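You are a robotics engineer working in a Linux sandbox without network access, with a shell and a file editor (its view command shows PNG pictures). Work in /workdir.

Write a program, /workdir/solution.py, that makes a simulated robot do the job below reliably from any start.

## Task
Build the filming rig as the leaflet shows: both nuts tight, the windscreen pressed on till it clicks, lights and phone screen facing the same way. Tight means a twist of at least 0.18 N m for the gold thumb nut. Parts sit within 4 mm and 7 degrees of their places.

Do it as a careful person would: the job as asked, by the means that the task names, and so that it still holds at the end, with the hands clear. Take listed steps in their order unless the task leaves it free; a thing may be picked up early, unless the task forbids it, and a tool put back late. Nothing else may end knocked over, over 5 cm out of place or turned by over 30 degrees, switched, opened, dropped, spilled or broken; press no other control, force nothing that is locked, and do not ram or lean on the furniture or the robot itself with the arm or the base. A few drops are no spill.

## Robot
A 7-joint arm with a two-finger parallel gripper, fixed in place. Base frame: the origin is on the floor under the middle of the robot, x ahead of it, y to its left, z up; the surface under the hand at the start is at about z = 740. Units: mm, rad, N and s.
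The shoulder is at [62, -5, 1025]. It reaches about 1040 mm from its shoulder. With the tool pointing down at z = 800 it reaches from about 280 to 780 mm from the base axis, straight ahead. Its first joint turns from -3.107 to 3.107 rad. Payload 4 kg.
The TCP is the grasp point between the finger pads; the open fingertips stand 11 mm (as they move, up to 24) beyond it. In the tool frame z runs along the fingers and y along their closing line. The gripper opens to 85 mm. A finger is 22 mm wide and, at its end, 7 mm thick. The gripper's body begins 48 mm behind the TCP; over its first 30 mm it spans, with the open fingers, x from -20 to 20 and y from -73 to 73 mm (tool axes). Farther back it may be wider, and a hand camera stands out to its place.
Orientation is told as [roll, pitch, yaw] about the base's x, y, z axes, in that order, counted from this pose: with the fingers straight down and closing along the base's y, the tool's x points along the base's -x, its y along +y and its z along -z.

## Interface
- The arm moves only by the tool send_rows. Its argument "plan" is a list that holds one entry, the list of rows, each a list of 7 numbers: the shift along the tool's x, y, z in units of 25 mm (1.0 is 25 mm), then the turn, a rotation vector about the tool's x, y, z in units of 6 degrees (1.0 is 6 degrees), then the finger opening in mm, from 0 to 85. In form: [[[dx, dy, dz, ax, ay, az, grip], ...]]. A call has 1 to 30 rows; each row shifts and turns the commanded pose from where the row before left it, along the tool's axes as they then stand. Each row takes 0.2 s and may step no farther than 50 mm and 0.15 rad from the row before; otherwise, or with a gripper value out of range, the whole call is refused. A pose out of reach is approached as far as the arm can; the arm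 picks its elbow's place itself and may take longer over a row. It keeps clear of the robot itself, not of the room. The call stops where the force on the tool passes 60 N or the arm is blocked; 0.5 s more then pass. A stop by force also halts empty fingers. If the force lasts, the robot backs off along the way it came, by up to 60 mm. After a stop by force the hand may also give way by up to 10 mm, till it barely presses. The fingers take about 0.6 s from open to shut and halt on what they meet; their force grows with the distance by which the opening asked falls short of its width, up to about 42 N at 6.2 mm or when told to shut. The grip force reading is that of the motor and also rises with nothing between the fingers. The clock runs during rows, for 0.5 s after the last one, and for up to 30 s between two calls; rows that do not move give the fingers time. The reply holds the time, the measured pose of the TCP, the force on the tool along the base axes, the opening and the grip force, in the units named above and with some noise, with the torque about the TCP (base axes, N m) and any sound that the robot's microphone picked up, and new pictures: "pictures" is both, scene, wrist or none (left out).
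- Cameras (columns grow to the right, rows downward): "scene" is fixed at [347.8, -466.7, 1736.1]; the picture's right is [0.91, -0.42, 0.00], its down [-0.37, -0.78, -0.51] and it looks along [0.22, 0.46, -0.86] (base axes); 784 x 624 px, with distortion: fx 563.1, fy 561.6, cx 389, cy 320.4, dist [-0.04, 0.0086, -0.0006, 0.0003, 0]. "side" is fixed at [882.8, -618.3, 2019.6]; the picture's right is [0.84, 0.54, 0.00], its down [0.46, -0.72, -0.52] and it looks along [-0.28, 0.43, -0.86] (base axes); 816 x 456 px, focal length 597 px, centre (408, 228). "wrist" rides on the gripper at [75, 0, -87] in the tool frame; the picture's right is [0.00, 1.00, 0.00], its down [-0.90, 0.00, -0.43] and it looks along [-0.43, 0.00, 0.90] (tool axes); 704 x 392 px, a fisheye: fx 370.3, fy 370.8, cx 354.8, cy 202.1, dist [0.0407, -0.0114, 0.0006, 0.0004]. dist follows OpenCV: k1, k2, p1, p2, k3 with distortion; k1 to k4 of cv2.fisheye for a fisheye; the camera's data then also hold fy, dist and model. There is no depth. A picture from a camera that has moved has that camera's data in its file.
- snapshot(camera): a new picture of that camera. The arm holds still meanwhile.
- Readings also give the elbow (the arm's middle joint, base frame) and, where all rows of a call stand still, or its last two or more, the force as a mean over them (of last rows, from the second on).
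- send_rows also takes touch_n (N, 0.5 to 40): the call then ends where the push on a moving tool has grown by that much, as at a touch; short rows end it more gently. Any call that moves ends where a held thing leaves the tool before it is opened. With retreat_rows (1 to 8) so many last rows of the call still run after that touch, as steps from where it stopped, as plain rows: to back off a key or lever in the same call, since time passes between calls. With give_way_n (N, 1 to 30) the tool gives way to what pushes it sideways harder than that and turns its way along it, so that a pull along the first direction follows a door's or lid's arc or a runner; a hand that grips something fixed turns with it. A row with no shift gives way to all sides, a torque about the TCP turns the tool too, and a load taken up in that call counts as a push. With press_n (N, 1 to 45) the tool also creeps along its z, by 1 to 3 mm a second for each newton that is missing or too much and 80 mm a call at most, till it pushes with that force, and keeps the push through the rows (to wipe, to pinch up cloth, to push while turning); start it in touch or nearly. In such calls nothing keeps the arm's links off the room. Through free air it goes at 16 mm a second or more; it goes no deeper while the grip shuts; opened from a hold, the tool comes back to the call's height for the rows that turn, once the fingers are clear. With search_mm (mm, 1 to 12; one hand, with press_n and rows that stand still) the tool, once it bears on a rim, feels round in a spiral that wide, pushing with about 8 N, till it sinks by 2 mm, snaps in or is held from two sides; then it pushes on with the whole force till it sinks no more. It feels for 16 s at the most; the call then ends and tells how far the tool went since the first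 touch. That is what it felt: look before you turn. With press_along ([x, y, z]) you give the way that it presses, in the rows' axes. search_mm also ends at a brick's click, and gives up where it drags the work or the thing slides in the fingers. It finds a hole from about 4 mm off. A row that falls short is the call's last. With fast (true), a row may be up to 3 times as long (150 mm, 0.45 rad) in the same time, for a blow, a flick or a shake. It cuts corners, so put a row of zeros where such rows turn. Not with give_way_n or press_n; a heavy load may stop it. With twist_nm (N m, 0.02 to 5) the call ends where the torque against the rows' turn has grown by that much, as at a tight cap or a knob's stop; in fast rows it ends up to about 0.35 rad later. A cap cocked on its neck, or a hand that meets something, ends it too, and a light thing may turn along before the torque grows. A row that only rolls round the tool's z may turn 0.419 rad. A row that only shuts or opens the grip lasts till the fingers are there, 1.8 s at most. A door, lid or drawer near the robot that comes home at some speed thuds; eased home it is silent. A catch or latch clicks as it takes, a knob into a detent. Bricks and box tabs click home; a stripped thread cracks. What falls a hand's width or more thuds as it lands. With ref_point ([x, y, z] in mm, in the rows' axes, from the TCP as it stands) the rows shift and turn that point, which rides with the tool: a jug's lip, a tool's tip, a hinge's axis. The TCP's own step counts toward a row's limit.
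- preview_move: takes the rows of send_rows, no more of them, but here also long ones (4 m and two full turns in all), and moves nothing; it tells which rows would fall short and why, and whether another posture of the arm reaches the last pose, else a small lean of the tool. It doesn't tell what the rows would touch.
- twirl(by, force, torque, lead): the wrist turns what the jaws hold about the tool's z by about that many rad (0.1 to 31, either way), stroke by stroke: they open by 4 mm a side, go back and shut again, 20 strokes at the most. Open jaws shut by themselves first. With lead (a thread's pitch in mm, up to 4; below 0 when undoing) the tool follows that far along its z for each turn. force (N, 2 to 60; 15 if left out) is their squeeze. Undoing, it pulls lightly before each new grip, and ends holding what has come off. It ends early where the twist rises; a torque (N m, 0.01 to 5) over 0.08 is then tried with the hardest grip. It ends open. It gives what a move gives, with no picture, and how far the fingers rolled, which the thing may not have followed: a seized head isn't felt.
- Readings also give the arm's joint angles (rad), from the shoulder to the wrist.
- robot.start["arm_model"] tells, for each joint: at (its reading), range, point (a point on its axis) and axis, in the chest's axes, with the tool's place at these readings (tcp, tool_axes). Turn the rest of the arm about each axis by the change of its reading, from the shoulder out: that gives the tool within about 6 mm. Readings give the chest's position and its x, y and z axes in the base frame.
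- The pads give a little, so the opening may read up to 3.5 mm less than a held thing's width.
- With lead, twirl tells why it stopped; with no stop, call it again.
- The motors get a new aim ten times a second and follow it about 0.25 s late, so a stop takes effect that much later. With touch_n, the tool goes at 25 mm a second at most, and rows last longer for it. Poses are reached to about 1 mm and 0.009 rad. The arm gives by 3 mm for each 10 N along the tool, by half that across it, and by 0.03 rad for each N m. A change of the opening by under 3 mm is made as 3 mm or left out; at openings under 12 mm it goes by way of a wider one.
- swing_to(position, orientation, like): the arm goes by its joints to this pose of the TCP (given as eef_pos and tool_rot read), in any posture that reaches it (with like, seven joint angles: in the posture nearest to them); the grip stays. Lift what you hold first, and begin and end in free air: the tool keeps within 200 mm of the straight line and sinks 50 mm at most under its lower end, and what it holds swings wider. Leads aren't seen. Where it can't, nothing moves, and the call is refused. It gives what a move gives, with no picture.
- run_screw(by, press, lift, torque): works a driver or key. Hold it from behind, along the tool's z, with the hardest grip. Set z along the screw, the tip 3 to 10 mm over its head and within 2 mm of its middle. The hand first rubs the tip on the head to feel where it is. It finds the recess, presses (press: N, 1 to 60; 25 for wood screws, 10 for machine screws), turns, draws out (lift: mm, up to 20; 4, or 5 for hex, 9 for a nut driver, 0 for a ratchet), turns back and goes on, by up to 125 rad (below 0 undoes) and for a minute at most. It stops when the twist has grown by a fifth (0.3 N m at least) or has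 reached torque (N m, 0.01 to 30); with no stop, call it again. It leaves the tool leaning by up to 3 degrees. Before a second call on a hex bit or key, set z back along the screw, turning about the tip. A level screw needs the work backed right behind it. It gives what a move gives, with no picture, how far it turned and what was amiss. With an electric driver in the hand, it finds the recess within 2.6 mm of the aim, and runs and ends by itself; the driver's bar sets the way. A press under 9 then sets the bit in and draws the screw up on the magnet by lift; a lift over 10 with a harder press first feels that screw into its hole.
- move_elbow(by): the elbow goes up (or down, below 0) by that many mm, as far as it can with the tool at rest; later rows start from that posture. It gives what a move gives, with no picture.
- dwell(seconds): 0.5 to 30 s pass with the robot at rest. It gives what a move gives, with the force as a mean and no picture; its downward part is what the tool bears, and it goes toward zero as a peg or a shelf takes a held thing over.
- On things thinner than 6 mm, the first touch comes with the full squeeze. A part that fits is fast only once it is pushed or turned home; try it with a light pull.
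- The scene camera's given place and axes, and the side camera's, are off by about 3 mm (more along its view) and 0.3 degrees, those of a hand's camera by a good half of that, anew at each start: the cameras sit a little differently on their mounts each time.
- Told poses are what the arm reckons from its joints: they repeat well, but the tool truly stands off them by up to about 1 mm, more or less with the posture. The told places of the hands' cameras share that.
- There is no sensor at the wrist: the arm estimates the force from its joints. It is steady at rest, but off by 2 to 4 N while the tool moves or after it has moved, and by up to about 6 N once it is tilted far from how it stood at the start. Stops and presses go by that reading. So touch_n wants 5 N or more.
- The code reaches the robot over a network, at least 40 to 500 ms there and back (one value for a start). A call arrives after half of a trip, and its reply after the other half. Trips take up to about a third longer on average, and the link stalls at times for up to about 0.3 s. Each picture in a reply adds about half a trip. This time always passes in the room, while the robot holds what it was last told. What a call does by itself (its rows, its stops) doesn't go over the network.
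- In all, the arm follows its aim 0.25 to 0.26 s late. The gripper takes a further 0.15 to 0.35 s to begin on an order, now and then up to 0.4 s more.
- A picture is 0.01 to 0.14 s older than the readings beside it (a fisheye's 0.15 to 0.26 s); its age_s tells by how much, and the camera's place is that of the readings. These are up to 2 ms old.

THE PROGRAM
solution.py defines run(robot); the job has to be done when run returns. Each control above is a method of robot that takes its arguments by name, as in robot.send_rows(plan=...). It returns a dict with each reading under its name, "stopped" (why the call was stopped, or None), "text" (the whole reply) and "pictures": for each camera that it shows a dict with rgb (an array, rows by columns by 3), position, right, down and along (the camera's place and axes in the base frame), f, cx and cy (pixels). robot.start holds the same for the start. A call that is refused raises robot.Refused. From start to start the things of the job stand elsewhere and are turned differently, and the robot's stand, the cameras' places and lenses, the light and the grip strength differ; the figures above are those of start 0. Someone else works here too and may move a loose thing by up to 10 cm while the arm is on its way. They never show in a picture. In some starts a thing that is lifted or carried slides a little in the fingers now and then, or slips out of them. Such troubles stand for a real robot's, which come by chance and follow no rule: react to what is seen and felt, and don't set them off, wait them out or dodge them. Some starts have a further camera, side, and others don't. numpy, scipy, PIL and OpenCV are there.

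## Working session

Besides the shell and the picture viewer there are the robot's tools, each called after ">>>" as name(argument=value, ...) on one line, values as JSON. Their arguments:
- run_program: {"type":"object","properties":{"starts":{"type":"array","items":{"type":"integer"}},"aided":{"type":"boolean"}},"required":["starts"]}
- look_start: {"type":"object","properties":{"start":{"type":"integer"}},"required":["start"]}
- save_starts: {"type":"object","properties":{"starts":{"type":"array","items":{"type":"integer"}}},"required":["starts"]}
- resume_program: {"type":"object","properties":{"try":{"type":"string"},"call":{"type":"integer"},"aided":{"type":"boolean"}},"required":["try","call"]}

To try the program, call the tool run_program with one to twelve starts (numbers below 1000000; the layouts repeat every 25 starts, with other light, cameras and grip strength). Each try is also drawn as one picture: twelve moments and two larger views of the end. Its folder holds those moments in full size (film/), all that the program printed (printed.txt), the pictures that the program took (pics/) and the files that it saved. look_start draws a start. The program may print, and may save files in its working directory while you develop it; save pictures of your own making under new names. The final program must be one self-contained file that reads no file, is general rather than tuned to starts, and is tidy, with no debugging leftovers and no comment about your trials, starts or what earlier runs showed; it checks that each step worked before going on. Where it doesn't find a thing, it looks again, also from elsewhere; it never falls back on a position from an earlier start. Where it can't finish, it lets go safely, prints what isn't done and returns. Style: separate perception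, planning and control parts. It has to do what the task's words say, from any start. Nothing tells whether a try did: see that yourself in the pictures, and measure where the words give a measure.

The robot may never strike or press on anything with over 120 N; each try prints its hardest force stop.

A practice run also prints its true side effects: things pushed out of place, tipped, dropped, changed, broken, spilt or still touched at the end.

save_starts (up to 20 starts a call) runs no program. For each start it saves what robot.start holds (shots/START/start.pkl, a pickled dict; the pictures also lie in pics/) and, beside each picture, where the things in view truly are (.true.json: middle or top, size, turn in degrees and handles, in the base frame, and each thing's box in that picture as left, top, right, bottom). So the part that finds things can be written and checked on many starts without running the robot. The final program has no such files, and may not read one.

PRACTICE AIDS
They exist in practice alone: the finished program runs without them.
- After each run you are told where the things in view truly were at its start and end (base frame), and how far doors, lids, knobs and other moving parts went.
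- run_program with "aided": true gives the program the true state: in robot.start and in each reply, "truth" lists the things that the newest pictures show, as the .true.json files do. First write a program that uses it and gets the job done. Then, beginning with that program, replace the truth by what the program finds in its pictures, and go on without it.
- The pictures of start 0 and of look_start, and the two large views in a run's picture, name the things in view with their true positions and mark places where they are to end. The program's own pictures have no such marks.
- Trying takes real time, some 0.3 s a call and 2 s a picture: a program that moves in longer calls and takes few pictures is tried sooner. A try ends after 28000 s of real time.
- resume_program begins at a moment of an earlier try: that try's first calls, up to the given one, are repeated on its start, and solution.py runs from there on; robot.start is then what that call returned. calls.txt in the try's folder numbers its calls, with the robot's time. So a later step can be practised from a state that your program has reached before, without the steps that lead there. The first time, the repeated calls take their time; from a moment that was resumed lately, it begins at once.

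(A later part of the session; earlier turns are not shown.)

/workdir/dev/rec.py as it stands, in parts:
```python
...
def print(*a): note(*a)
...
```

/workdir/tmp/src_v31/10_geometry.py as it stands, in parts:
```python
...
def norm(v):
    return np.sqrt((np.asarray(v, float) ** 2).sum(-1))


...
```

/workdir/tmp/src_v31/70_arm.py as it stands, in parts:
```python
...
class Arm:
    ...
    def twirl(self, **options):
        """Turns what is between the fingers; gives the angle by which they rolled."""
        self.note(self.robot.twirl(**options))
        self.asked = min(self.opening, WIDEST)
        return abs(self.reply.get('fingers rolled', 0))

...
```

```bash
cd /workdir && cat src/80_fitting.py
```

```text
# =====================================================================================
# Control: fitting a part into its seat
# =====================================================================================

THREAD_PITCH, NUT_TORQUE, LEAST_NUT_ROLL = 1.25, 0.3, 20.0
GRIP_PUSH, FIRMEST_PUSH = 24.0, 52.0
OVERRUN = 11.0    # the arm gives, so it aims this far beyond a place at which it expects a touch
NUDGES = ((0, 0), (0, 0), (1.5, 0), (-1.5, 0), (0, 0), (0, 1.5), (0, -1.5), (3, 0), (0, 0), (-3, 0), (1.5, 1.5), (-1.5, -1.5))


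def has_clicked(arm):
    return arm.heard('click', 'snap')


def looks_seated(worker, thing):
    fit = fit_in_seat(worker.world, thing, [worker.look()])
    return fit.score > 0.42 and fit.amount > 15 and -4 < fit.frame[2, 3] - thing.frame[2, 3] < 2.5


def press_on(worker, thing, force):
    """Presses on a seated part's top with the fingertips; gives how far it was felt to stand above its place."""
    arm, (touch, opening) = worker.arm, pressing_pose(worker.world, thing)
    above = shifted(touch, (HOVER + thing.seat.entry) * Z)
    worker.set_fingers(opening)
    worker.travel(above)
    arm.rest(3)
    idle = arm.force
    if arm.lower(above[2, 3] - touch[2, 3] + OVERRUN):
        arm.push(force, idle, touch[2, 3] - (9 if thing.kind is WINDSCREEN else 4))
    short = arm.tool[2, 3] - touch[2, 3]
    arm.move(above, speed=100)
    return short


def press_home(worker, thing):
    """Presses on a part until it is felt, or heard, to be home. One that will not go home has to be fitted anew."""
    for force in (thing.seat.push, min(1.35 * thing.seat.push, FIRMEST_PUSH)):
        short = press_on(worker, thing, force)
        if has_clicked(worker.arm) if thing.kind is WINDSCREEN else -4 < short < 2.5:
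            return
    if short > 3:
        thing.frame, thing.seat = shifted(thing.frame, short * Z), None
        raise Setback(f'the {thing.kind.name} does not go home')
    if short < -4 and not looks_seated(worker, thing):
        worker.lose(thing)


def check_rig(worker):
    """Looks over the parts on the bar: one that has fallen out is lost, one that may not be home is pressed on."""
    world, views = worker.world, worker.look_at_rig()
    for thing in [thing for thing in world.things if thing.seat]:
        on_top = thing.seat.push and thing.seat.host is not BASE
        if on_top and has_fallen(world, thing, views):
            worker.lose(thing)
        if not thing.checked or (on_top and stands_proud(world, thing, views)):
            thing.checked = True
            press_home(worker, topmost(world, thing))


class Fitting:
    """Brings the held part into its seat, makes it fast, and checks that it sits there."""

    def __init__(self, worker, target):
        self.worker, self.arm, self.world, self.load = worker, worker.arm, worker.world, worker.load
        self.seat, self.kind, self.host = target.seat, target.seat.kind, worker.world.the(target.seat.host)
        self.in_host = inv(self.host.frame) @ target.frame
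        self.views = []
        self.home = None           # the tool's pose once the part is in its seat
        self.idle = None           # the force reading in free air
        self.voids = 0             # how often the part has been lowered without meeting anything

    @property
    def target(self):
        return Target(self.host.frame @ self.in_host, self.seat)

    @property
    def short(self):
        """How far the held part still is above its place."""
        return self.arm.tool[2, 3] - self.home[2, 3]

    def run(self):
        self.insert()
        if not self.seat.panel:
            self.arm.push(12, self.idle, self.home[2, 3] + 1)
            self.worker.let_go(shifted(self.target.frame, self.short * Z))
            return
        firm = self.screw_down() if self.kind is NUT else self.push_home()
        thing = self.worker.let_go(self.host.frame @ pose(self.seat.place), self.seat)
        if not (looks_seated(self.worker, thing) and firm):
            press_home(self.worker, thing)
        thing.checked = True

    def hover(self):
        """The tool's pose just above the seat, for the way that the part now sits in the fingers."""
        if self.load.has_slid:
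            space, frame = Space(self.world), self.target.frame
            targets = [Target(alike, self.seat) for alike in sorted(self.kind.alike(frame), key=lambda f: angle_between(f, frame))]
            target = next((target for target in targets if still_fits(space, self.load.grasp, target)), None)
            if not target:
                raise Setback(f'the {self.kind.name} sits badly in the fingers')
            self.in_host = inv(self.host.frame) @ target.frame
        return shifted(self.target.frame @ inv(self.load.in_hand), self.target.drop * Z)

    def look(self):
        """Looks at the held part and at the host that is to take it; tells whether the host is where it was."""
        view, in_hand = self.worker.look_at_load()
        self.views = self.views[-2:] + [view]
        fit = examine(self.host.kind, self.host.frame, self.views, self.world.solids(self.host), HOSTING, (7, 4, 2.5, 2))
        if rating(fit) > ABSENT:
            self.world.move(self.host, fit.frame)
        self.home, self.idle = self.target.frame @ inv(in_hand), self.arm.force
        return fit.score > 0.35

    def look_from_the_side(self):
        stands = vantages(Space(self.world), self.worker.body(), self.hover(), self.host, self.world.solids(self.host))
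        self.worker.travel(stands[0] if stands else self.hover())
        self.views = []
        return self.look()

    def find_host(self, first):
        """Makes sure of where the host is: at first a look from the side may do, else the whole rig is looked over."""
        if not (first and self.look_from_the_side()):
            views = self.worker.look_at_rig()
            if not self.look_from_the_side() and self.host.seat and any(
                    fault(self.world, self.host, views) for fault in (has_fallen, stands_proud)):
                raise Setback(f'the {self.host.kind.name} has come out of its seat')

    def take_aim(self):
        for _ in range(4):
            if self.load.in_doubt:
                self.worker.show_load()
            self.worker.travel(self.hover())
            self.look()
            if not self.load.in_doubt and norm(self.hover()[:3, 3] - self.arm.aim[:3, 3]) < 3:
                return True
        return False

    def lower(self):
        """Lowers the part until it meets something. The filter's rails end below the top of the light's face,
        so it comes down in front of that face and is laid against it."""
        arm, front = self.arm, -self.host.frame[:3, 1]
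        if self.host.kind is FILL_LIGHT:
            arm.move_by(2.5 * front, speed=20)
            if arm.lower(HOVER + 3):
                return True
            arm.move_by(-3.2 * front, speed=15)
        return arm.lower(arm.aim[2, 3] - self.home[2, 3] + OVERRUN)

    def enter(self, nudge, firmly, feel_round):
        """Lowers the part onto its seat; tells whether it has gone in."""
        arm, inside = self.arm, self.seat.inside
        aside = unit(self.home[:3, 1] * (1, 1, 0))
        arm.move(shifted(self.home, self.target.drop * Z + nudge[0] * np.cross(Z, aside) + nudge[1] * aside), speed=40)
        touched = self.lower()
        self.worker.check_hold()
        if not touched:
            self.voids += 1
            return False
        if self.short > inside and firmly:
            arm.push(min(self.seat.push, 18 if self.kind.stands else 12), self.idle, self.home[2, 3] + 1)
        if self.short > inside and feel_round:
            arm.rest(3, press_n=12, search_mm=3, press_along=(-arm.tool[2, :3]).tolist())
            arm.aim = arm.tool
        self.worker.check_hold()
        doubtful = firmly and not self.kind.stands and abs(self.short) > 1.5
        return -6 < self.short < inside and not (doubtful and self.has_given_way())

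    def has_given_way(self):
        """Whether a flat part, instead of going in, has been pushed back or swung aside between the pads."""
        in_hand = self.worker.look_at_load()[1]
        off = (self.arm.tool @ in_hand - self.target.frame)[:3, 3]
        return self.load.in_doubt and (off[2] > self.seat.inside or norm(off[:2]) > 10)

    def insert(self):
        """A part that can stand is soon given up, to be taken anew. A flat one gets more attempts, and gentler ones,
        since it easily pivots between the pads."""
        for attempt, nudge in enumerate(NUDGES[:7] if self.kind.stands else NUDGES):
            if attempt in (1, 4, 8):
                self.worker.show_load()
            if attempt % 4 == 0:
                self.find_host(first=not attempt)
            if self.take_aim():
                self.arm.sounds.clear()
                if self.enter(nudge, firmly=self.kind.stands or attempt > 0, feel_round=attempt in (4, 8)):
                    return
                self.arm.move_by(max(self.target.drop - self.short, HOVER) * Z, speed=40)
                if self.voids > 1 and self.host.seat and self.host.kind is not BAR:
                    self.worker.lose(self.host)
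        raise Setback(f'the {self.kind.name} did not go in')

    def push_home(self):
        """Pushes the part in as hard as the fingers hold it; tells whether that has brought it home."""
        force = min(self.seat.push, GRIP_PUSH)
        felt = self.arm.push(force, self.idle, self.home[2, 3] - 3)
        if self.kind is WINDSCREEN:
            return has_clicked(self.arm)
        return felt > force - 4 and abs(self.short) < 2 and not self.load.has_slid

    def screw_down(self):
        """Turns the nut until it is tight. One that jams early, or never tightens, is taken off again."""
        arm, rolled = self.arm, 0.0
        for _ in range(6):
            rolled += arm.twirl(by=31, force=20, torque=NUT_TORQUE, lead=THREAD_PITCH)
            if arm.stopped_by('torque asked') and rolled > LEAST_NUT_ROLL:
                return True
        for _ in range(5):
            arm.twirl(by=-31, force=40, lead=-THREAD_PITCH)
            if arm.reply['stopped']:
                break
        arm.grip(0)
        self.worker.check_hold()
        if arm.move_by(self.target.drop * Z, speed=25, touch_n=8):
            raise Setback('the thumb nut did not run down its thread')
        return False
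```

```bash
cd /workdir && cat > solution.py <<'E'
import numpy as np
def run(robot):
    def yaw(g):
        r=robot.send_rows(plan=[[[0,0,0,0,0,0,g]]*2],pictures='wrist'); p=np.array(r['eef_pos'])
        return [(t['name'],t['yaw'],t['centre']) for t in r['truth'] if ('nut' in t['name'] and np.linalg.norm(t['centre'][:2]-p[:2])<10) or 'base' in t['name']], round(np.degrees(r['tool_rot'][2]),1), r['grip_width']
    print(yaw(41.7))
    for tq in (0.2,0.3,0.4,0.5,0.7,1.0):
        r=robot.twirl(by=3,force=20,torque=tq,lead=1.25)
        print(tq,r['stopped'],'|',r['text'][-500:])
        print(yaw(r['grip_width']))
E
```

```text
(no output)
```

>>> resume_program(try="033_start233", call=135, aided=true)

```text
start 233: the program ran to its end; ended at 749 s after 13 calls; force stops 0; side effects: none; picture: runs/036_start233/film.png
truly, at the start (base frame, mm): filming rig base middle [438.0, 49.0, 786.0], turned -6.0 degrees; white battery pack middle [562.0, 185.0, 752.0], turned 163.0 degrees; pink rig bar middle [665.0, 85.0, 748.0], turned -90.0 degrees; stand ring light middle [558.0, -391.0, 827.0], turned 174.0 degrees; blue phone cradle middle [743.0, -226.0, 773.0], turned 114.0 degrees; grey fill light middle [603.0, -11.0, 751.0], turned 176.0 degrees; red microphone mount middle [657.0, -186.0, 760.0], turned 9.0 degrees; black pop shield middle [585.0, -122.0, 806.0], turned 174.0 degrees; purple phone middle [538.0, 504.0, 814.0], turned 6.0 degrees; yellow light filter middle [545.0, 435.0, 780.0], turned 6.0 degrees; silver pencil microphone middle [549.0, 389.0, 797.0], turned 6.0 degrees; gold thumb nut middle [578.0, 280.0, 747.0], turned 96.0 degrees; gold thumb nut middle [455.0, -217.0, 747.0], turned -174.0 degrees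; orange windscreen middle [333.0, 233.0, 760.0], turned 158.0 degrees; peg block middle [571.0, -257.0, 751.0], turned -96.0 degrees; filming rig leaflet middle [836.0, 88.0, 873.0], turned -78.0 degrees
truly, at the end (base frame, mm): filming rig base middle [438.0, 50.0, 786.0], turned -6.0 degrees; white battery pack middle [438.0, 50.0, 768.0], turned 174.0 degrees; pink rig bar middle [438.0, 50.0, 814.0], turned 175.0 degrees; stand ring light middle [558.0, -391.0, 827.0], turned 174.0 degrees; blue phone cradle middle [743.0, -226.0, 773.0], turned 114.0 degrees; grey fill light middle [354.0, -369.0, 781.0], turned -17.0 degrees; red microphone mount middle [657.0, -186.0, 760.0], turned 9.0 degrees; black pop shield middle [585.0, -122.0, 806.0], turned 174.0 degrees; purple phone middle [538.0, 504.0, 814.0], turned 6.0 degrees; yellow light filter middle [545.0, 435.0, 780.0], turned 6.0 degrees; silver pencil microphone middle [549.0, 389.0, 797.0], turned 6.0 degrees; gold thumb nut middle [368.0, 57.0, 829.0], turned 81.0 degrees; gold thumb nut middle [507.0, 43.0, 829.0], turned 158.0 degrees; orange windscreen middle [333.0, 233.0, 760.0], turned 158.0 degrees; peg block middle [571.0, -257.0, 751.0], turned -96.0 degrees; slotted block middle [544.0, 444.0, 752.0], turned 96.0 degrees
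sked for
([('filming rig base', -6.0, [438.0, 50.0, 786.0]), ('gold thumb nut', 82.0, [368.0, 57.0, 829.0])], np.float64(94.6), 41.7)
0.4 None | time: 672.9
eef_pos: [367.7, 57.1, 851.1]
tool_rot: [0.005, 0.002, 0.742]
ft_force: [-0.3, -0.4, -1.5]
mean force: [-0.35, -0.72, -0.79]
ft_torque: [0.09, -0.08, 0.12]
grip_width: 41.7
grip_force: 0.0
joint angles: [0.929, 0.476, 1.009, 2.238, -0.618, 0.74, -1.888]
elbow: [185.0, 152.8, 1396.0]
chest position: [0.0, -0.0, 1024.9]
chest axes: [[1.0, 0.0, 0.0], [0.0, 1.0, 0.0], [0.0, 0.0, 1.0]]
fingers rolled: 3.002
strokes: 3
([('filming rig base', -6.0, [438.0, 50.0, 786.0]), ('gold thumb nut', 81.0, [368.0, 57.0, 829.0])], np.float64(42.5), 41.7)
0.5 the twist at the wrist rose to the torque asked for | time: 701.8
eef_pos: [367.9, 56.5, 852.3]
tool_rot: [0.005, -0.005, 0.932]
ft_force: [-0.1, 0.1, -0.5]
mean force: [-0.08, 0.08, -0.47]
ft_torque: [-0.1, 0.0, 0.05]
grip_width: 42.0
grip_force: 0.0
joint angles: [0.913, 0.463, 0.991, 2.241, -0.604, 0.731, -1.709]
elbow: [184.0, 146.9, 1399.0]
chest position: [0.0, -0.0, 1024.9]
chest axes: [[1.0, 0.0, 0.0], [0.0, 1.0, 0.0], [0.0, 0.0, 1.0]]
fingers rolled: 1.571
strokes: 4
stopped: the twist at the wrist rose to the torque asked for
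([('filming rig base', -6.0, [438.0, 50.0, 786.0]), ('gold thumb nut', 81.0, [368.0, 57.0, 829.0])], np.float64(53.4), 42.0)
0.7 None | time: 722.2
eef_pos: [368.5, 56.5, 853.7]
tool_rot: [0.009, -0.005, 0.021]
ft_force: [-0.4, -0.6, -1.2]
mean force: [-0.25, -0.68, -1.07]
ft_torque: [-0.03, -0.18, 0.02]
grip_width: 41.7
grip_force: 0.1
joint angles: [1.026, 0.545, 1.187, 2.246, -0.733, 0.817, -2.466]
elbow: [184.1, 186.3, 1381.8]
chest position: [0.0, -0.0, 1024.9]
chest axes: [[1.0, 0.0, 0.0], [0.0, 1.0, 0.0], [0.0, 0.0, 1.0]]
fingers rolled: 3.002
strokes: 3
([('filming rig base', -6.0, [438.0, 50.0, 786.0]), ('gold thumb nut', 81.0, [368.0, 57.0, 829.0])], np.float64(1.2), 41.7)
1.0 None | time: 748.0
eef_pos: [367.7, 56.5, 854.2]
tool_rot: [0.012, -0.005, 0.164]
ft_force: [0.1, -0.2, -2.0]
mean force: [0.18, -0.14, -2.02]
ft_torque: [0.06, 0.08, 0.17]
grip_width: 41.7
grip_force: 0.0
joint angles: [1.051, 0.576, 1.246, 2.246, -0.773, 0.857, -2.269]
elbow: [185.1, 198.0, 1374.1]
chest position: [0.0, -0.0, 1024.9]
chest axes: [[1.0, 0.0, 0.0], [0.0, 1.0, 0.0], [0.0, 0.0, 1.0]]
fingers rolled: 3.002
strokes: 3
([('filming rig base', -6.0, [438.0, 50.0, 786.0]), ('gold thumb nut', 81.0, [368.0, 57.0, 829.0])], np.float64(9.4), 41.7)
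```

```bash
cd /workdir && grep -E "^[0-9]\.[0-9] |rolled|strokes|gold" runs/036_start233/printed.txt | cut -c1-200; sed -n 130,137p runs/033_start233/calls.txt | cut -c1-300; grep -h "twirl" runs/033_start23*/calls.txt | cut -c1-200 | head -30; cat src/70_arm.py
```

```text
([('filming rig base', -6.0, [438.0, 50.0, 786.0]), ('gold thumb nut', 82.0, [368.0, 57.0, 829.0])], np.float64(36.5), 41.7)
0.2 the twist at the wrist rose to the torque asked for | time: 639.7
fingers rolled: 1.047
strokes: 3
([('filming rig base', -6.0, [438.0, 50.0, 786.0]), ('gold thumb nut', 82.0, [368.0, 57.0, 829.0])], np.float64(96.0), 41.7)
0.3 the twist at the wrist rose to the torque asked for | time: 652.5
fingers rolled: 0.017
strokes: 2
([('filming rig base', -6.0, [438.0, 50.0, 786.0]), ('gold thumb nut', 82.0, [368.0, 57.0, 829.0])], np.float64(94.6), 41.7)
0.4 None | time: 672.9
fingers rolled: 3.002
strokes: 3
([('filming rig base', -6.0, [438.0, 50.0, 786.0]), ('gold thumb nut', 81.0, [368.0, 57.0, 829.0])], np.float64(42.5), 41.7)
0.5 the twist at the wrist rose to the torque asked for | time: 701.8
fingers rolled: 1.571
strokes: 4
([('filming rig base', -6.0, [438.0, 50.0, 786.0]), ('gold thumb nut', 81.0, [368.0, 57.0, 829.0])], np.float64(53.4), 42.0)
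0.7 None | time: 722.2
fingers rolled: 3.002
strokes: 3
([('filming rig base', -6.0, [438.0, 50.0, 786.0]), ('gold thumb nut', 81.0, [368.0, 57.0, 829.0])], np.float64(1.2), 41.7)
1.0 None | time: 748.0
fingers rolled: 3.002
strokes: 3
([('filming rig base', -6.0, [438.0, 50.0, 786.0]), ('gold thumb nut', 81.0, [368.0, 57.0, 829.0])], np.float64(9.4), 41.7)
130 434.6 s send_rows
131 437.2 s send_rows
132 500.9 s twirl
133 573.4 s twirl
134 613.1 s twirl
135 614.5 s send_rows
136 615.9 s send_rows
137 616.9 s send_rows
109 292.5 s twirl
110 364.4 s twirl
111 403.2 s twirl
132 500.9 s twirl
133 573.4 s twirl
134 613.1 s twirl
119 324.3 s twirl
120 397.0 s twirl
121 436.8 s twirl
143 542.0 s twirl
144 614.6 s twirl
145 654.8 s twirl
110 291.9 s twirl
111 363.9 s twirl
112 403.6 s twirl
134 504.8 s twirl
135 564.4 s twirl
136 627.6 s twirl
148 380.5 s twirl
149 440.3 s twirl
150 507.6 s twirl
151 519.4 s twirl
172 615.9 s twirl
173 687.9 s twirl
174 737.8 s twirl
125 349.8 s twirl
126 422.3 s twirl
127 473.1 s twirl
149 579.1 s twirl
150 651.8 s twirl

# =====================================================================================
# Control: moving the arm and the fingers
# =====================================================================================

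ROW_SECONDS, ROW_SHIFT, ROW_TURN, MOST_ROWS = 0.2, 25.0, 6 * DEG, 30
SKID = 4.5


def paced(path, speed):
    """A pose for each row along a path, starting and ending gently."""
    legs = [max(norm(b[:3, 3] - a[:3, 3]), 340 * angle_between(a, b), 1e-6) for a, b in zip(path, path[1:])]
    count = math.ceil(1.5 * sum(legs) / (speed * ROW_SECONDS))
    time = np.arange(1, count + 1) / count
    stations = np.interp(time ** 2 * (3 - 2 * time) * sum(legs), np.cumsum([0, *legs]), np.arange(len(path)))
    return [blend(path[i], path[i + 1], s - i) for s, i in zip(stations, np.minimum(stations.astype(int), len(legs) - 1))]


class Arm:
    """Sends moves to the robot; keeps its latest readings and the pose that it aims at."""

    def __init__(self, robot):
        self.robot = robot
        self.bias = np.zeros(3)
        self.asked = WIDEST
        self.sounds = []
        self.note(robot.start)

    def note(self, reply, aim=None):
        """Takes over a reply's readings; tool poses are kept in line with the hand camera's told place."""
        self.reply = reply
        self.joints = np.array(reply['joint angles'], float)
        self.opening = float(reply['grip_width'])
        self.force = np.array(reply.get('mean force', reply['ft_force']), float)
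        self.sounds += [line for line in reply['text'].splitlines() if line.startswith('heard')]
        picture = (reply.get('pictures') or {}).get('wrist')
        if picture:
            self.tool = camera_frame(picture) @ inv(CAMERA_MOUNT)
            self.bias += (self.tool[:3, 3] - reply['eef_pos'] - self.bias) * (0.1 if self.bias.any() else 1)
        else:
            rot = Rotation.from_euler('xyz', reply['tool_rot']).as_matrix() @ FINGERS_DOWN
            self.tool = pose(self.bias + reply['eef_pos'], rot)
        arrived = not reply['stopped'] and 'out of reach' not in reply['text']
        self.aim = aim if arrived and aim is not None else self.tool
        return arrived

    def heard(self, *sounds):
        return any(sound in line for line in self.sounds for sound in sounds)

    def stopped_by(self, cause):
        return cause in (self.reply['stopped'] or '')

    def follow(self, poses, **options):
        """Sends one row for each pose; tells whether the rows ran to their end."""
        for i in range(0, len(poses), MOST_ROWS):
            some = poses[i:i + MOST_ROWS]
            steps = [inv(a) @ b for a, b in zip([self.aim, *some], some)]
            rows = np.array([[*(s[:3, 3] / ROW_SHIFT), *(rotvec_of(s[:3, :3]) / ROW_TURN), self.asked] for s in steps])
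            if not self.note(self.robot.send_rows(plan=[rows.round(6).tolist()], **options), some[-1]):
                return False
        return True

    def move(self, *goals, speed=230, settle=0, **options):
        """Goes in straight lines through the goals, easing in and out of each."""
        poses = [p for leg in zip((self.aim, *goals), goals) for p in paced(leg, speed)]
        return self.follow(poses + poses[-1:] * settle, **options)

    def glide(self, path, speed=230):
        """Goes along a path without halting at its poses."""
        return self.follow(paced([self.aim, *path], speed))

    def move_by(self, shift, **options):
        return self.move(shifted(self.aim, shift), **options)

    def rest(self, rows, **options):
        return self.follow([self.aim] * rows, **options)

    def swing(self, start, end, is_clear=None):
        """Goes from one posture to another: by the joints where that is clear and allowed, else by rows the same way."""
        hops = math.ceil(np.abs((end - start) / (1.1, 1, 1, 1, 1.4, 0.9, 2.2)).max() + 1e-6)
        stops = np.linspace(start, end, hops + 1)
        for before, stop in zip(stops, stops[1:]):
            tool, arrived = tool_of(stop), None
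            if not is_clear or is_clear(self.joints, stop):
                angles = Rotation.from_matrix(tool[:3, :3] @ FINGERS_DOWN).as_euler('xyz')
                with contextlib.suppress(self.robot.Refused):
                    arrived = self.note(self.robot.swing_to(position=(tool[:3, 3] - self.bias).tolist(),
                                                            orientation=angles.tolist(), like=stop.tolist()), tool)
            if not (self.glide(swing_path(before, stop)[1:]) if arrived is None else arrived):
                return False
        return True

    def lower(self, depth, touch=8):
        """Goes straight down until the tool meets something, by this depth at the most."""
        count = math.ceil(depth / 2.5)
        return not self.follow([shifted(self.aim, -depth * (i + 1) / count * Z) for i in range(count)], touch_n=touch)

    def push(self, force, idle, floor):
        """Pushes down with this force over the idle reading, unless the tool sinks below the floor or skids aside;
        then eases off. Gives the force that was felt."""
        felt, spot = 0.0, self.tool[:2, 3]
        for _ in range(14):
            if felt > force - 2 or self.tool[2, 3] < floor or norm(self.tool[:2, 3] - spot) > SKID:
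                break
            self.move_by(-min(0.45 * (force - felt), 8) * Z, speed=30, settle=2)
            felt = self.force[2] - idle[2]
        self.move_by(max(self.tool[2, 3] - self.aim[2, 3] - 0.5, 0) * Z, speed=40)
        return felt

    def twirl(self, **options):
        """Turns what is between the fingers; gives the angle by which they rolled."""
        self.note(self.robot.twirl(**options))
        self.asked = min(self.opening, WIDEST)
        return abs(self.reply.get('fingers rolled', 0))

    def grip(self, opening, rows=2):
        self.asked = float(np.clip(opening, 0, WIDEST))
        self.rest(rows)
        return self.opening

    def snapshot(self, camera):
        return self.robot.snapshot(camera=camera)['pictures'][camera]

    def picture(self):
        """A picture of the hand camera, taken once the arm has come to rest in free air."""
        self.rest(2, pictures='wrist')
        if norm(self.tool[:3, 3] - self.aim[:3, 3]) > 1.5 or angle_between(self.tool, self.aim) > 0.015:
            self.aim = self.tool
        return self.reply['pictures']['wrist']
```

```bash
cd /workdir && grep -c heard runs/036_start233/printed.txt; cat > solution.py <<'E'
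import numpy as np
def run(robot):
    G=[41.7]
    def rows(az,n=3,**k): return robot.send_rows(plan=[[[0,0,0,0,0,az/6,G[0]]]+[[0,0,0,0,0,0,G[0]]]*n],**k)
    def yaw(full=False):
        r=rows(0,1,pictures='wrist'); p=np.array(r['eef_pos'])
        return [t if full else t['yaw'] for t in r['truth'] if ('nut' in t['name'] and np.linalg.norm(t['centre'][:2]-p[:2])<10)], round(float(np.degrees(r['tool_rot'][2])),1), r['grip_width'], r['grip_force']
    def tz(n=40):
        v=[rows(0,0)['ft_torque'][2] for _ in range(n)]; return '%.3f sd %.3f'%(np.mean(v),np.std(v))
    print(yaw(True), 'open', tz())
    for k in range(2):
        r=robot.twirl(by=1.2,force=60,torque=0.6); G[0]=r['grip_width']
        print(r['stopped'],r['time'],r['text'][-60:].replace('\n',' '),yaw())
    G[0]=0; rows(0,5); print('shut',tz(),yaw())
    for a in (-.5,-.5,-.5,-.5,-1,-1,-1,-1,-1,-1,-2,-2,-4,-8):
        r=rows(a,0); print('undo',a,r['ft_torque'][2],tz(12),yaw())
    for a in (8,4,2,2,1,1,1,1,1,1,1,1,2,2,4):
        r=rows(a,0); print('do',a,r['ft_torque'][2],tz(12),yaw())
E
```

```text
0
```

>>> resume_program(try="033_start233", call=135, aided=true)

```text
start 233: the program ran to its end; ended at 1040 s after 493 calls; force stops 0; side effects: rig nut0 is still touched; picture: runs/037_start233/film.png
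truly, at the start (base frame, mm): filming rig base middle [438.0, 49.0, 786.0], turned -6.0 degrees; white battery pack middle [562.0, 185.0, 752.0], turned 163.0 degrees; pink rig bar middle [665.0, 85.0, 748.0], turned -90.0 degrees; stand ring light middle [558.0, -391.0, 827.0], turned 174.0 degrees; blue phone cradle middle [743.0, -226.0, 773.0], turned 114.0 degrees; grey fill light middle [603.0, -11.0, 751.0], turned 176.0 degrees; red microphone mount middle [657.0, -186.0, 760.0], turned 9.0 degrees; black pop shield middle [585.0, -122.0, 806.0], turned 174.0 degrees; purple phone middle [538.0, 504.0, 814.0], turned 6.0 degrees; yellow light filter middle [545.0, 435.0, 780.0], turned 6.0 degrees; silver pencil microphone middle [549.0, 389.0, 797.0], turned 6.0 degrees; gold thumb nut middle [578.0, 280.0, 747.0], turned 96.0 degrees; gold thumb nut middle [455.0, -217.0, 747.0], turned -174.0 degrees; orange windscreen middle [333.0, 233.0, 760.0], turned 158.0 degrees; peg block middle [571.0, -257.0, 751.0], turned -96.0 degrees; filming rig leaflet middle [836.0, 88.0, 873.0], turned -78.0 degrees
truly, at the end (base frame, mm): filming rig base middle [438.0, 50.0, 786.0], turned -6.0 degrees; white battery pack middle [438.0, 50.0, 768.0], turned 174.0 degrees; pink rig bar middle [438.0, 50.0, 814.0], turned 175.0 degrees; stand ring light middle [558.0, -391.0, 827.0], turned 174.0 degrees; blue phone cradle middle [743.0, -226.0, 773.0], turned 114.0 degrees; grey fill light middle [354.0, -369.0, 781.0], turned -17.0 degrees; red microphone mount middle [657.0, -186.0, 760.0], turned 9.0 degrees; black pop shield middle [585.0, -122.0, 806.0], turned 174.0 degrees; purple phone middle [538.0, 504.0, 814.0], turned 6.0 degrees; yellow light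 filter middle [545.0, 435.0, 780.0], turned 6.0 degrees; silver pencil microphone middle [549.0, 389.0, 797.0], turned 6.0 degrees; gold thumb nut middle [368.0, 57.0, 829.0], turned 84.0 degrees; gold thumb nut middle [507.0, 43.0, 829.0], turned 158.0 degrees; orange windscreen middle [333.0, 233.0, 760.0], turned 158.0 degrees; peg block middle [571.0, -257.0, 751.0], turned -96.0 degrees; slotted block middle [544.0, 444.0, 752.0], turned 96.0 degrees
([{'name': 'gold thumb nut', 'centre': [368.0, 57.0, 829.0], 'size': [28.0, 28.0, 15.0], 'yaw': 82.0, 'tilt': 0, 'foot_top_z': [822.0, 837.0]}], 36.5, 41.7, 0.0) open 0.102 sd 0.009
None 656.9 1.0, 0.0], [0.0, 0.0, 1.0]] fingers rolled: 1.204 strokes: 2 ([82.0], -32.6, 40.8, 0.1)
None 673.9 1.0, 0.0], [0.0, 0.0, 1.0]] fingers rolled: 1.204 strokes: 2 ([82.0], -42.5, 42.0, 0.1)
shut 0.005 sd 0.085 ([82.0], -42.6, 27.9, 24.5)
undo -0.5 -0.07 -0.067 sd 0.101 ([82.0], -42.1, 27.9, 24.3)
undo -0.5 -0.16 0.007 sd 0.098 ([82.0], -41.7, 27.9, 24.9)
undo -0.5 -0.13 -0.055 sd 0.085 ([82.0], -41.3, 27.9, 24.4)
undo -0.5 -0.16 -0.013 sd 0.106 ([82.0], -40.8, 27.9, 24.5)
undo -1 -0.23 -0.082 sd 0.108 ([82.0], -39.7, 27.9, 24.8)
undo -1 -0.18 -0.035 sd 0.078 ([82.0], -38.7, 27.9, 25.2)
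undo -1 -0.2 0.009 sd 0.052 ([82.0], -37.7, 27.9, 24.9)
undo -1 -0.19 0.018 sd 0.089 ([82.0], -36.5, 27.9, 24.8)
undo -1 -0.21 -0.033 sd 0.073 ([82.0], -35.5, 27.9, 24.5)
undo -1 -0.16 0.028 sd 0.103 ([82.0], -34.4, 27.9, 24.5)
undo -2 -0.16 -0.027 sd 0.111 ([82.0], -32.4, 27.6, 24.8)
undo -2 -0.03 0.133 sd 0.100 ([82.0], -30.3, 27.6, 24.6)
undo -4 0.09 0.239 sd 0.086 ([82.0], -26.5, 27.3, 25.5)
undo -8 -0.19 -0.002 sd 0.057 ([84.0], -18.8, 27.3, 24.7)
do 8 0.44 0.256 sd 0.061 ([83.0], -26.3, 27.6, 24.9)
do 4 0.26 0.127 sd 0.076 ([83.0], -30.2, 27.6, 24.7)
do 2 0.3 0.129 sd 0.104 ([83.0], -32.2, 27.9, 24.9)
do 2 0.3 0.099 sd 0.060 ([83.0], -34.5, 27.9, 24.7)
do 1 0.24 0.050 sd 0.073 ([83.0], -35.4, 27.9, 24.6)
do 1 0.17 0.109 sd 0.117 ([83.0], -36.4, 27.9, 24.5)
do 1 0.2 0.098 sd 0.100 ([83.0], -37.4, 27.9, 25.0)
do 1 0.25 0.063 sd 0.116 ([83.0], -38.4, 27.9, 24.6)
do 1 0.22 0.159 sd 0.076 ([83.0], -39.5, 27.9, 24.8)
do 1 0.28 0.093 sd 0.096 ([83.0], -40.5, 27.9, 24.9)
do 1 0.16 0.014 sd 0.072 ([83.0], -41.5, 27.9, 24.7)
do 1 0.24 0.024 sd 0.097 ([83.0], -42.7, 27.6, 24.9)
do 2 0.14 -0.014 sd 0.088 ([83.0], -44.8, 27.6, 24.5)
do 2 0.1 -0.078 sd 0.121 ([84.0], -46.7, 27.6, 24.7)
do 4 0.2 0.078 sd 0.060 ([84.0], -50.7, 27.3, 25.0)
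```

```bash
cd /workdir && cat runs/037_start233/printed.txt | cut -c1-400
```

```text
([{'name': 'gold thumb nut', 'centre': [368.0, 57.0, 829.0], 'size': [28.0, 28.0, 15.0], 'yaw': 82.0, 'tilt': 0, 'foot_top_z': [822.0, 837.0]}], 36.5, 41.7, 0.0) open 0.102 sd 0.009
None 656.9 1.0, 0.0], [0.0, 0.0, 1.0]] fingers rolled: 1.204 strokes: 2 ([82.0], -32.6, 40.8, 0.1)
None 673.9 1.0, 0.0], [0.0, 0.0, 1.0]] fingers rolled: 1.204 strokes: 2 ([82.0], -42.5, 42.0, 0.1)
shut 0.005 sd 0.085 ([82.0], -42.6, 27.9, 24.5)
undo -0.5 -0.07 -0.067 sd 0.101 ([82.0], -42.1, 27.9, 24.3)
undo -0.5 -0.16 0.007 sd 0.098 ([82.0], -41.7, 27.9, 24.9)
undo -0.5 -0.13 -0.055 sd 0.085 ([82.0], -41.3, 27.9, 24.4)
undo -0.5 -0.16 -0.013 sd 0.106 ([82.0], -40.8, 27.9, 24.5)
undo -1 -0.23 -0.082 sd 0.108 ([82.0], -39.7, 27.9, 24.8)
undo -1 -0.18 -0.035 sd 0.078 ([82.0], -38.7, 27.9, 25.2)
undo -1 -0.2 0.009 sd 0.052 ([82.0], -37.7, 27.9, 24.9)
undo -1 -0.19 0.018 sd 0.089 ([82.0], -36.5, 27.9, 24.8)
undo -1 -0.21 -0.033 sd 0.073 ([82.0], -35.5, 27.9, 24.5)
undo -1 -0.16 0.028 sd 0.103 ([82.0], -34.4, 27.9, 24.5)
undo -2 -0.16 -0.027 sd 0.111 ([82.0], -32.4, 27.6, 24.8)
undo -2 -0.03 0.133 sd 0.100 ([82.0], -30.3, 27.6, 24.6)
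undo -4 0.09 0.239 sd 0.086 ([82.0], -26.5, 27.3, 25.5)
undo -8 -0.19 -0.002 sd 0.057 ([84.0], -18.8, 27.3, 24.7)
do 8 0.44 0.256 sd 0.061 ([83.0], -26.3, 27.6, 24.9)
do 4 0.26 0.127 sd 0.076 ([83.0], -30.2, 27.6, 24.7)
do 2 0.3 0.129 sd 0.104 ([83.0], -32.2, 27.9, 24.9)
do 2 0.3 0.099 sd 0.060 ([83.0], -34.5, 27.9, 24.7)
do 1 0.24 0.050 sd 0.073 ([83.0], -35.4, 27.9, 24.6)
do 1 0.17 0.109 sd 0.117 ([83.0], -36.4, 27.9, 24.5)
do 1 0.2 0.098 sd 0.100 ([83.0], -37.4, 27.9, 25.0)
do 1 0.25 0.063 sd 0.116 ([83.0], -38.4, 27.9, 24.6)
do 1 0.22 0.159 sd 0.076 ([83.0], -39.5, 27.9, 24.8)
do 1 0.28 0.093 sd 0.096 ([83.0], -40.5, 27.9, 24.9)
do 1 0.16 0.014 sd 0.072 ([83.0], -41.5, 27.9, 24.7)
do 1 0.24 0.024 sd 0.097 ([83.0], -42.7, 27.6, 24.9)
do 2 0.14 -0.014 sd 0.088 ([83.0], -44.8, 27.6, 24.5)
do 2 0.1 -0.078 sd 0.121 ([84.0], -46.7, 27.6, 24.7)
do 4 0.2 0.078 sd 0.060 ([84.0], -50.7, 27.3, 25.0)
```

```bash
cd /workdir && cat dev/rec.py && cat src/90_job.py && cat dev/brief.sh
```

```text
# ---------------- dev: recording and resuming ----------------
import pickle, traceback, time as _time, base64
np.set_printoptions(precision=2, suppress=True, linewidth=170)
KINDS = {k.name: k for k in list(globals().values()) if isinstance(k, Kind)}
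DEV = dict(log=[], states={}, notes=['-'], worker=None)
def note(*a):
    DEV['notes'].append('[%d] ' % (len(DEV['log']) - 1) + ' '.join(str(round(x, 2)) if isinstance(x, float) else str(x) for x in a))
    if DEV.get('echo'): _print(DEV['notes'][-1])
_print = print
def print(*a): note(*a)
def state_of(w):
    return dict(table=w.world.table, mount=w.mount_error, scene=w.scene_error, things=[(t.kind.name, t.frame.copy(), SEATS.index(t.seat) if t.seat else None) for t in w.world.things])
def restore(w, s):
    w.world.table, w.mount_error, w.scene_error = s['table'], s['mount'], s.get('scene', np.eye(4))
    w.world.things = [Thing(KINDS[n], f, None if i is None else SEATS[i], checked=True) for n, f, i in s['things']]
    w.world.origins = {t.kind: t.frame[:3, 3] for t in w.world.things}
def strip(r):
    return {**r, 'pictures': {k: {a: b for a, b in p.items() if a != 'rgb'} for k, p in (r.get('pictures') or {}).items()}}
class Recorder:
    def __init__(s, robot):
        s.robot, s.start, s.Refused = robot, robot.start, robot.Refused
        if 'scene' not in s.start['pictures']: s.start = {**s.start, 'pictures': {**s.start['pictures'], **robot.snapshot(camera='scene')['pictures']}}
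        DEV['log'].append(('start', {}, strip(s.start)))
    def __getattr__(s, name):
        def call(**k):
            t0 = _time.time()
            if len(DEV['log']) > 1150: note('CAPPED'); raise KeyboardInterrupt
            try: r = getattr(s.robot, name)(**k)
            except s.Refused as e:
                DEV['log'].append((name, k, str(e))); note('REFUSED', name, e); raise
            DEV['log'].append((name, k, dict(strip(r), real=_time.time() - t0)))
            if 'heard' in r['text']: note('SOUND', r.get('heard'))
            return r
        return call
def hook(owner, name, after=None, before=None):
    d = globals(); f = d[name] if owner is None else getattr(owner, name)
    def g(*a, **k):
        try: before and before(*a, **k)
        except Exception: note('HOOK', traceback.format_exc()[-200:])
        r = f(*a, **k)
        try: after and after(r, *a, **k)
        except Exception: note('HOOK', traceback.format_exc()[-200:])
        return r
    if owner is None: d[name] = g
    else: setattr(owner, name, g)
def delta(a, b, p=(0, 0, 0)): return '%s %s' % (apply(b, p) - apply(a, p), rotvec_of(b[:3, :3] @ a[:3, :3].T) / DEG)
def brief(f): return '%.2f(%.2f/%.2f/%.0f)' % (rating(f), f.score, f.colour, f.amount)
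TN = {'base':'rig base','bar':'rig bar','microphone':'pencil mic','phone':'purple phone','leaflet':'rig leaflet'}
def terr(kind, frame):
    r = next((r for n, k, r in [e for e in DEV['log'] if e][::-1] if not isinstance(r, str) and r.get('truth')), None)
    c = [t for t in r['truth'] if TN.get(kind.name, kind.name) in t['name']] if r else []
    if not c: return ''
    m = apply(frame, kind.middle); t = min(c, key=lambda t: norm(m - t['centre']))
    return ' T%s t%d' % ((t['centre'] - m).round(1), t['tilt'])
hook(None, 'note_changes', lambda r, *a, **k: (DEV.update(quiet=0), (r[0] or r[1]) and note('  CHANGES', [[t.kind.name for t in x] for x in r])), lambda *a, **k: DEV.update(quiet=1))
hook(None, 'refit', lambda r, w, t, v: (not DEV.get('quiet') or rating(r) < 0.2) and note('  refit', t.kind.name, brief(r), delta(t.frame, r.frame, t.kind.middle), terr(t.kind, r.frame)))
hook(World, 'search_near', lambda r, w, k, p, *a, **o: note('  NEAR', k.name, brief(r), apply(r.frame, k.middle) - p, 'tilt', round(tilt_of(r.frame) / DEG), terr(k, r.frame)))
hook(Outline, 'locate', lambda r, o, h, v, *a, **k: note('  load', 'SLIP' if r[1] else '', delta(h, r[0]), terr(o.kind, v.tool @ r[0])))
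hook(Outline, 'learn', lambda r, o, h, v: note('  learn', delta(h, r), terr(o.kind, v.tool @ r)))
hook(Outline, 'measure', lambda r, o, h, v, s: note('  SHOWN', None) if r is None else note('  SHOWN', delta(h, r), terr(o.kind, v.tool @ r)))
hook(None, 'plan_site', lambda r, *a: note('site', r and (r[0][0, 0], r[1], [t.kind.name for t in r[2]]), 'cpu', _time.process_time()))
hook(Fitting, 'enter', lambda r, f, *a, **k: note('  enter', r, a, list(k.values()), 'short', float(f.short), f.arm.tool[:2, 3] - f.home[:2, 3]))
hook(Fitting, 'push_home', lambda r, f: note('  home', r, float(f.short)))
hook(Fitting, 'screw_down', lambda r, f: note('  screwed', r, float(f.short), f.arm.reply['stopped']))
hook(None, 'fit_in_seat', lambda r, w, t, v: note('  seated', t.kind.name, brief(r), delta(t.frame, r.frame), terr(t.kind, t.frame)))
hook(None, 'examine', lambda r, k, fr, v, o, st, *a, **b: st is HOSTING and note('  host', k.name, brief(r), delta(fr, r.frame, k.middle), terr(k, r.frame)))
hook(None, 'press_on', lambda r, w, t, f: note('  PRESSED', t.kind.name, float(f), 'short', float(r), w.arm.sounds))
hook(None, 'stands_proud', lambda r, w, t, v: r and note('  PROUD', t.kind.name))
hook(None, 'has_fallen', lambda r, w, t, v: r and note('  FALLEN', t.kind.name))
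hook(Arm, 'push', lambda r, a, f, i, fl: note('    push %d felt %.1f over floor %.1f' % (f, r, a.tool[2, 3] - fl)))
hook(Arm, 'twirl', lambda r, a, **k: note('    twirl', float(r), a.reply['stopped']))
hook(Worker, 'first_survey', lambda r, w: note('survey', [k.name for k in w.world.missing()]))
hook(Worker, 'shove', before=lambda w, t, p: note('SHOVE', t.kind.name, p[2][:3, 3] - p[1][:3, 3], round(tilt_of(p[1], -Z) / DEG)))
hook(Worker, 'review', before=lambda w: note('REVIEW'))
hook(Worker, 'lay_down', before=lambda w, t=None: note('lay down' if t else 'PARK'))
def _save(j, seats):
    w, i = j.worker, SEATS.index(seats[0])
    DEV['states']['c%d' % (len(DEV['log']) - 1)] = (len(DEV['log']) - 1, state_of(w))
    DEV['states'].setdefault(i, (len(DEV['log']) - 1, state_of(w)))
    if i >= STOP: raise KeyboardInterrupt
    note('=== seat', i, seats[0].kind.name, 't', w.arm.reply['time'], 'cpu', _time.process_time())
hook(Job, 'advance', before=_save)
hook(Worker, '__init__', lambda r, w, *a: DEV.update(worker=w))
hook(Worker, 'take', before=lambda w, t, g: note('take', t.kind.name, 'cost', float(g.cost), 'w', g.width, 'tilt', round(tilt_of(g.tool_at(t.kind, t.frame), -Z) / DEG), 'up-tilt', round(tilt_of(g.hand, -Z) / DEG)))
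hook(Worker, 'close_on', lambda r, w, *a: note('  width', w.arm.opening))
_survey, _room = Worker.first_survey, Job.make_room
Worker.first_survey = lambda w: restore(w, pickle.loads(base64.b64decode(STATE))) if STATE else _survey(w)
Job.make_room = lambda j: STATE or _room(j)
_run = run
def run(robot):
    try: _run(Recorder(robot))
    except KeyboardInterrupt: pass
    except Exception: note(traceback.format_exc()[-900:])
    if DEV['worker']: DEV['states']['end'] = (len(DEV['log']) - 1, state_of(DEV['worker']))
    if not DEV.get('echo'):
        pickle.dump(dict(log=DEV['log'], states=DEV['states'], state0=STATE), open('log.pkl', 'wb'))
        open('notes.txt', 'w').write('\n'.join(DEV['notes']) + '\n')
        _print(DEV['notes'][-1][-200:])


# =====================================================================================
# The job
# =====================================================================================

MOST_SETBACKS, MOST_TRIES = 16, 14


class Job:
    """Works through the leaflet, and recovers from what goes wrong on the way."""

    def __init__(self, robot):
        self.worker = Worker(robot)
        self.troubles = (Setback, robot.Refused)
        self.tries = dict.fromkeys(SEATS, 0)
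        self.drags = 0
        self.first_base_frame = self.last_put_aside = None

    @property
    def world(self):
        return self.worker.world

    def run(self):
        self.worker.first_survey()
        if not self.world.all(BASE):
            print('Not done: the base of the rig was not found, so nothing was built.')
            return
        self.first_base_frame = self.world.the(BASE).frame
        self.persist(self.make_room, 5)
        self.persist(self.build, MOST_SETBACKS)
        self.withdraw()
        left = ', '.join(f'{seat.kind.name} (step {seat.panel})' for seat in self.world.open_seats())
        print(f'Not done: these parts are not fitted: {left}.' if left else 'The rig is built.')

    def persist(self, stage, most_setbacks):
        for count in range(most_setbacks):
            try:
                self.recover(after_setback=count > 0)
                stage()
                return
            except self.troubles as trouble:
                print(f'Setback: {trouble}.')

    def recover(self, after_setback):
        """Empties the hand, and makes sure of where things are."""
        worker = self.worker
        if worker.load:
            self.put_aside(worker.load)
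        unexplained = after_setback and not worker.lost
        worker.find_lost()
        if unexplained or self.world.lacks_parts():
            worker.review()
        if unexplained or any(thing.seat and not thing.checked for thing in self.world.things):
            check_rig(worker)

    def put_aside(self, load):
        """A part that cannot stand is hard to take up once it lies flat, so it first gets a try at a berth."""
        kind = load.thing.kind
        berths = [] if kind.stands or load is self.last_put_aside else block_targets(self.world, kind)
        target, self.last_put_aside = best_target(Space(self.world), kind, load.grasp, berths), load
        if target:
            Fitting(self.worker, target).run()
        else:
            self.worker.lay_down()

    def make_room(self):
        """Settles which way the rig faces, and moves what would be in its way or hard to get at beside it."""
        base = self.world.the(BASE)
        while not self.world.lacks_parts():
            facing, drag, awkward = plan_site(self.world, self.first_base_frame, 3 * 4 ** self.drags)
            if not drag:
                base.frame = base.frame @ facing
                for thing in awkward:
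                    self.stand_aside(thing)
                return
            self.drags += 1
            self.worker.drag_base(drag)

    def stand_aside(self, thing):
        for _ in range(3):
            transfer = plan_transfer(self.world, thing)
            if not transfer or self.carry_out(thing, transfer):
                return

    def carry_out(self, thing, transfer):
        """Gives False if things have been moved, so that the transfer must be planned anew."""
        if not self.worker.take(thing, transfer.grasp):
            return False
        if transfer.target.seat:
            Fitting(self.worker, transfer.target).run()
        else:
            self.worker.lay_down(transfer.target)
        return True

    def build(self):
        while self.world.open_seats():
            panel = self.world.open_seats()[0].panel
            seats = [seat for seat in self.world.open_seats() if seat.panel == panel and self.tries[seat] < MOST_TRIES]
            if not seats:
                return
            self.advance(sorted(seats, key=lambda seat: self.tries[seat] // 5))
        check_rig(self.worker)

    def advance(self, seats):
        """Brings a part nearer to the first of these seats for which there is a way."""
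        for seat in seats:
            pinned = self.tries[seat] > 3 or any(map(is_stored, self.world.loose(seat.kind)))
            for caution in (1.0, 0.4) if pinned else (1.0,):
                self.world.caution = caution
                thing, transfer = plan_step(self.world, seat)
                if transfer:
                    self.tries[seat] += 1
                    self.carry_out(thing, transfer)
                    return
        for seat in seats:
            self.tries[seat] += 3
            for thing in self.world.loose(seat.kind):
                path = None if is_stored(thing) else plan_shove(self.world, thing)
                if path:
                    self.worker.shove(thing, path)
                    return
        raise Setback(f'no way was found to take the {seats[0].kind.name}')

    def withdraw(self):
        """Sets down what is still held, and takes the hand up clear of everything."""
        worker = self.worker
        for _ in range(3):
            with contextlib.suppress(*self.troubles):
                if worker.load:
                    worker.set_down_by_touch()
        high = raised(worker.arm.aim, TABLE_Z + 330)
        if high is not None:
            with contextlib.suppress(*self.troubles):
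                worker.try_travel(high)


def run(robot):
    Job(robot).run()
#!/bin/bash
# brief.sh RUN... : only the unusual lines
for r in "$@"; do echo "## $r"; grep -E "Setback|SLIP|SHOWN|CHANGES|REVIEW|SHOVE|PARK|PRESSED|enter False|home False|screwed False|HOOK|PROUD|FALLEN|Traceback|Error|site.*Drag|Not done|SOUND" /workdir/runs/$r/notes.txt | grep -vE "SOUND.*snap" | cut -c1-${W:-120} | head -${N:-30}; done
```

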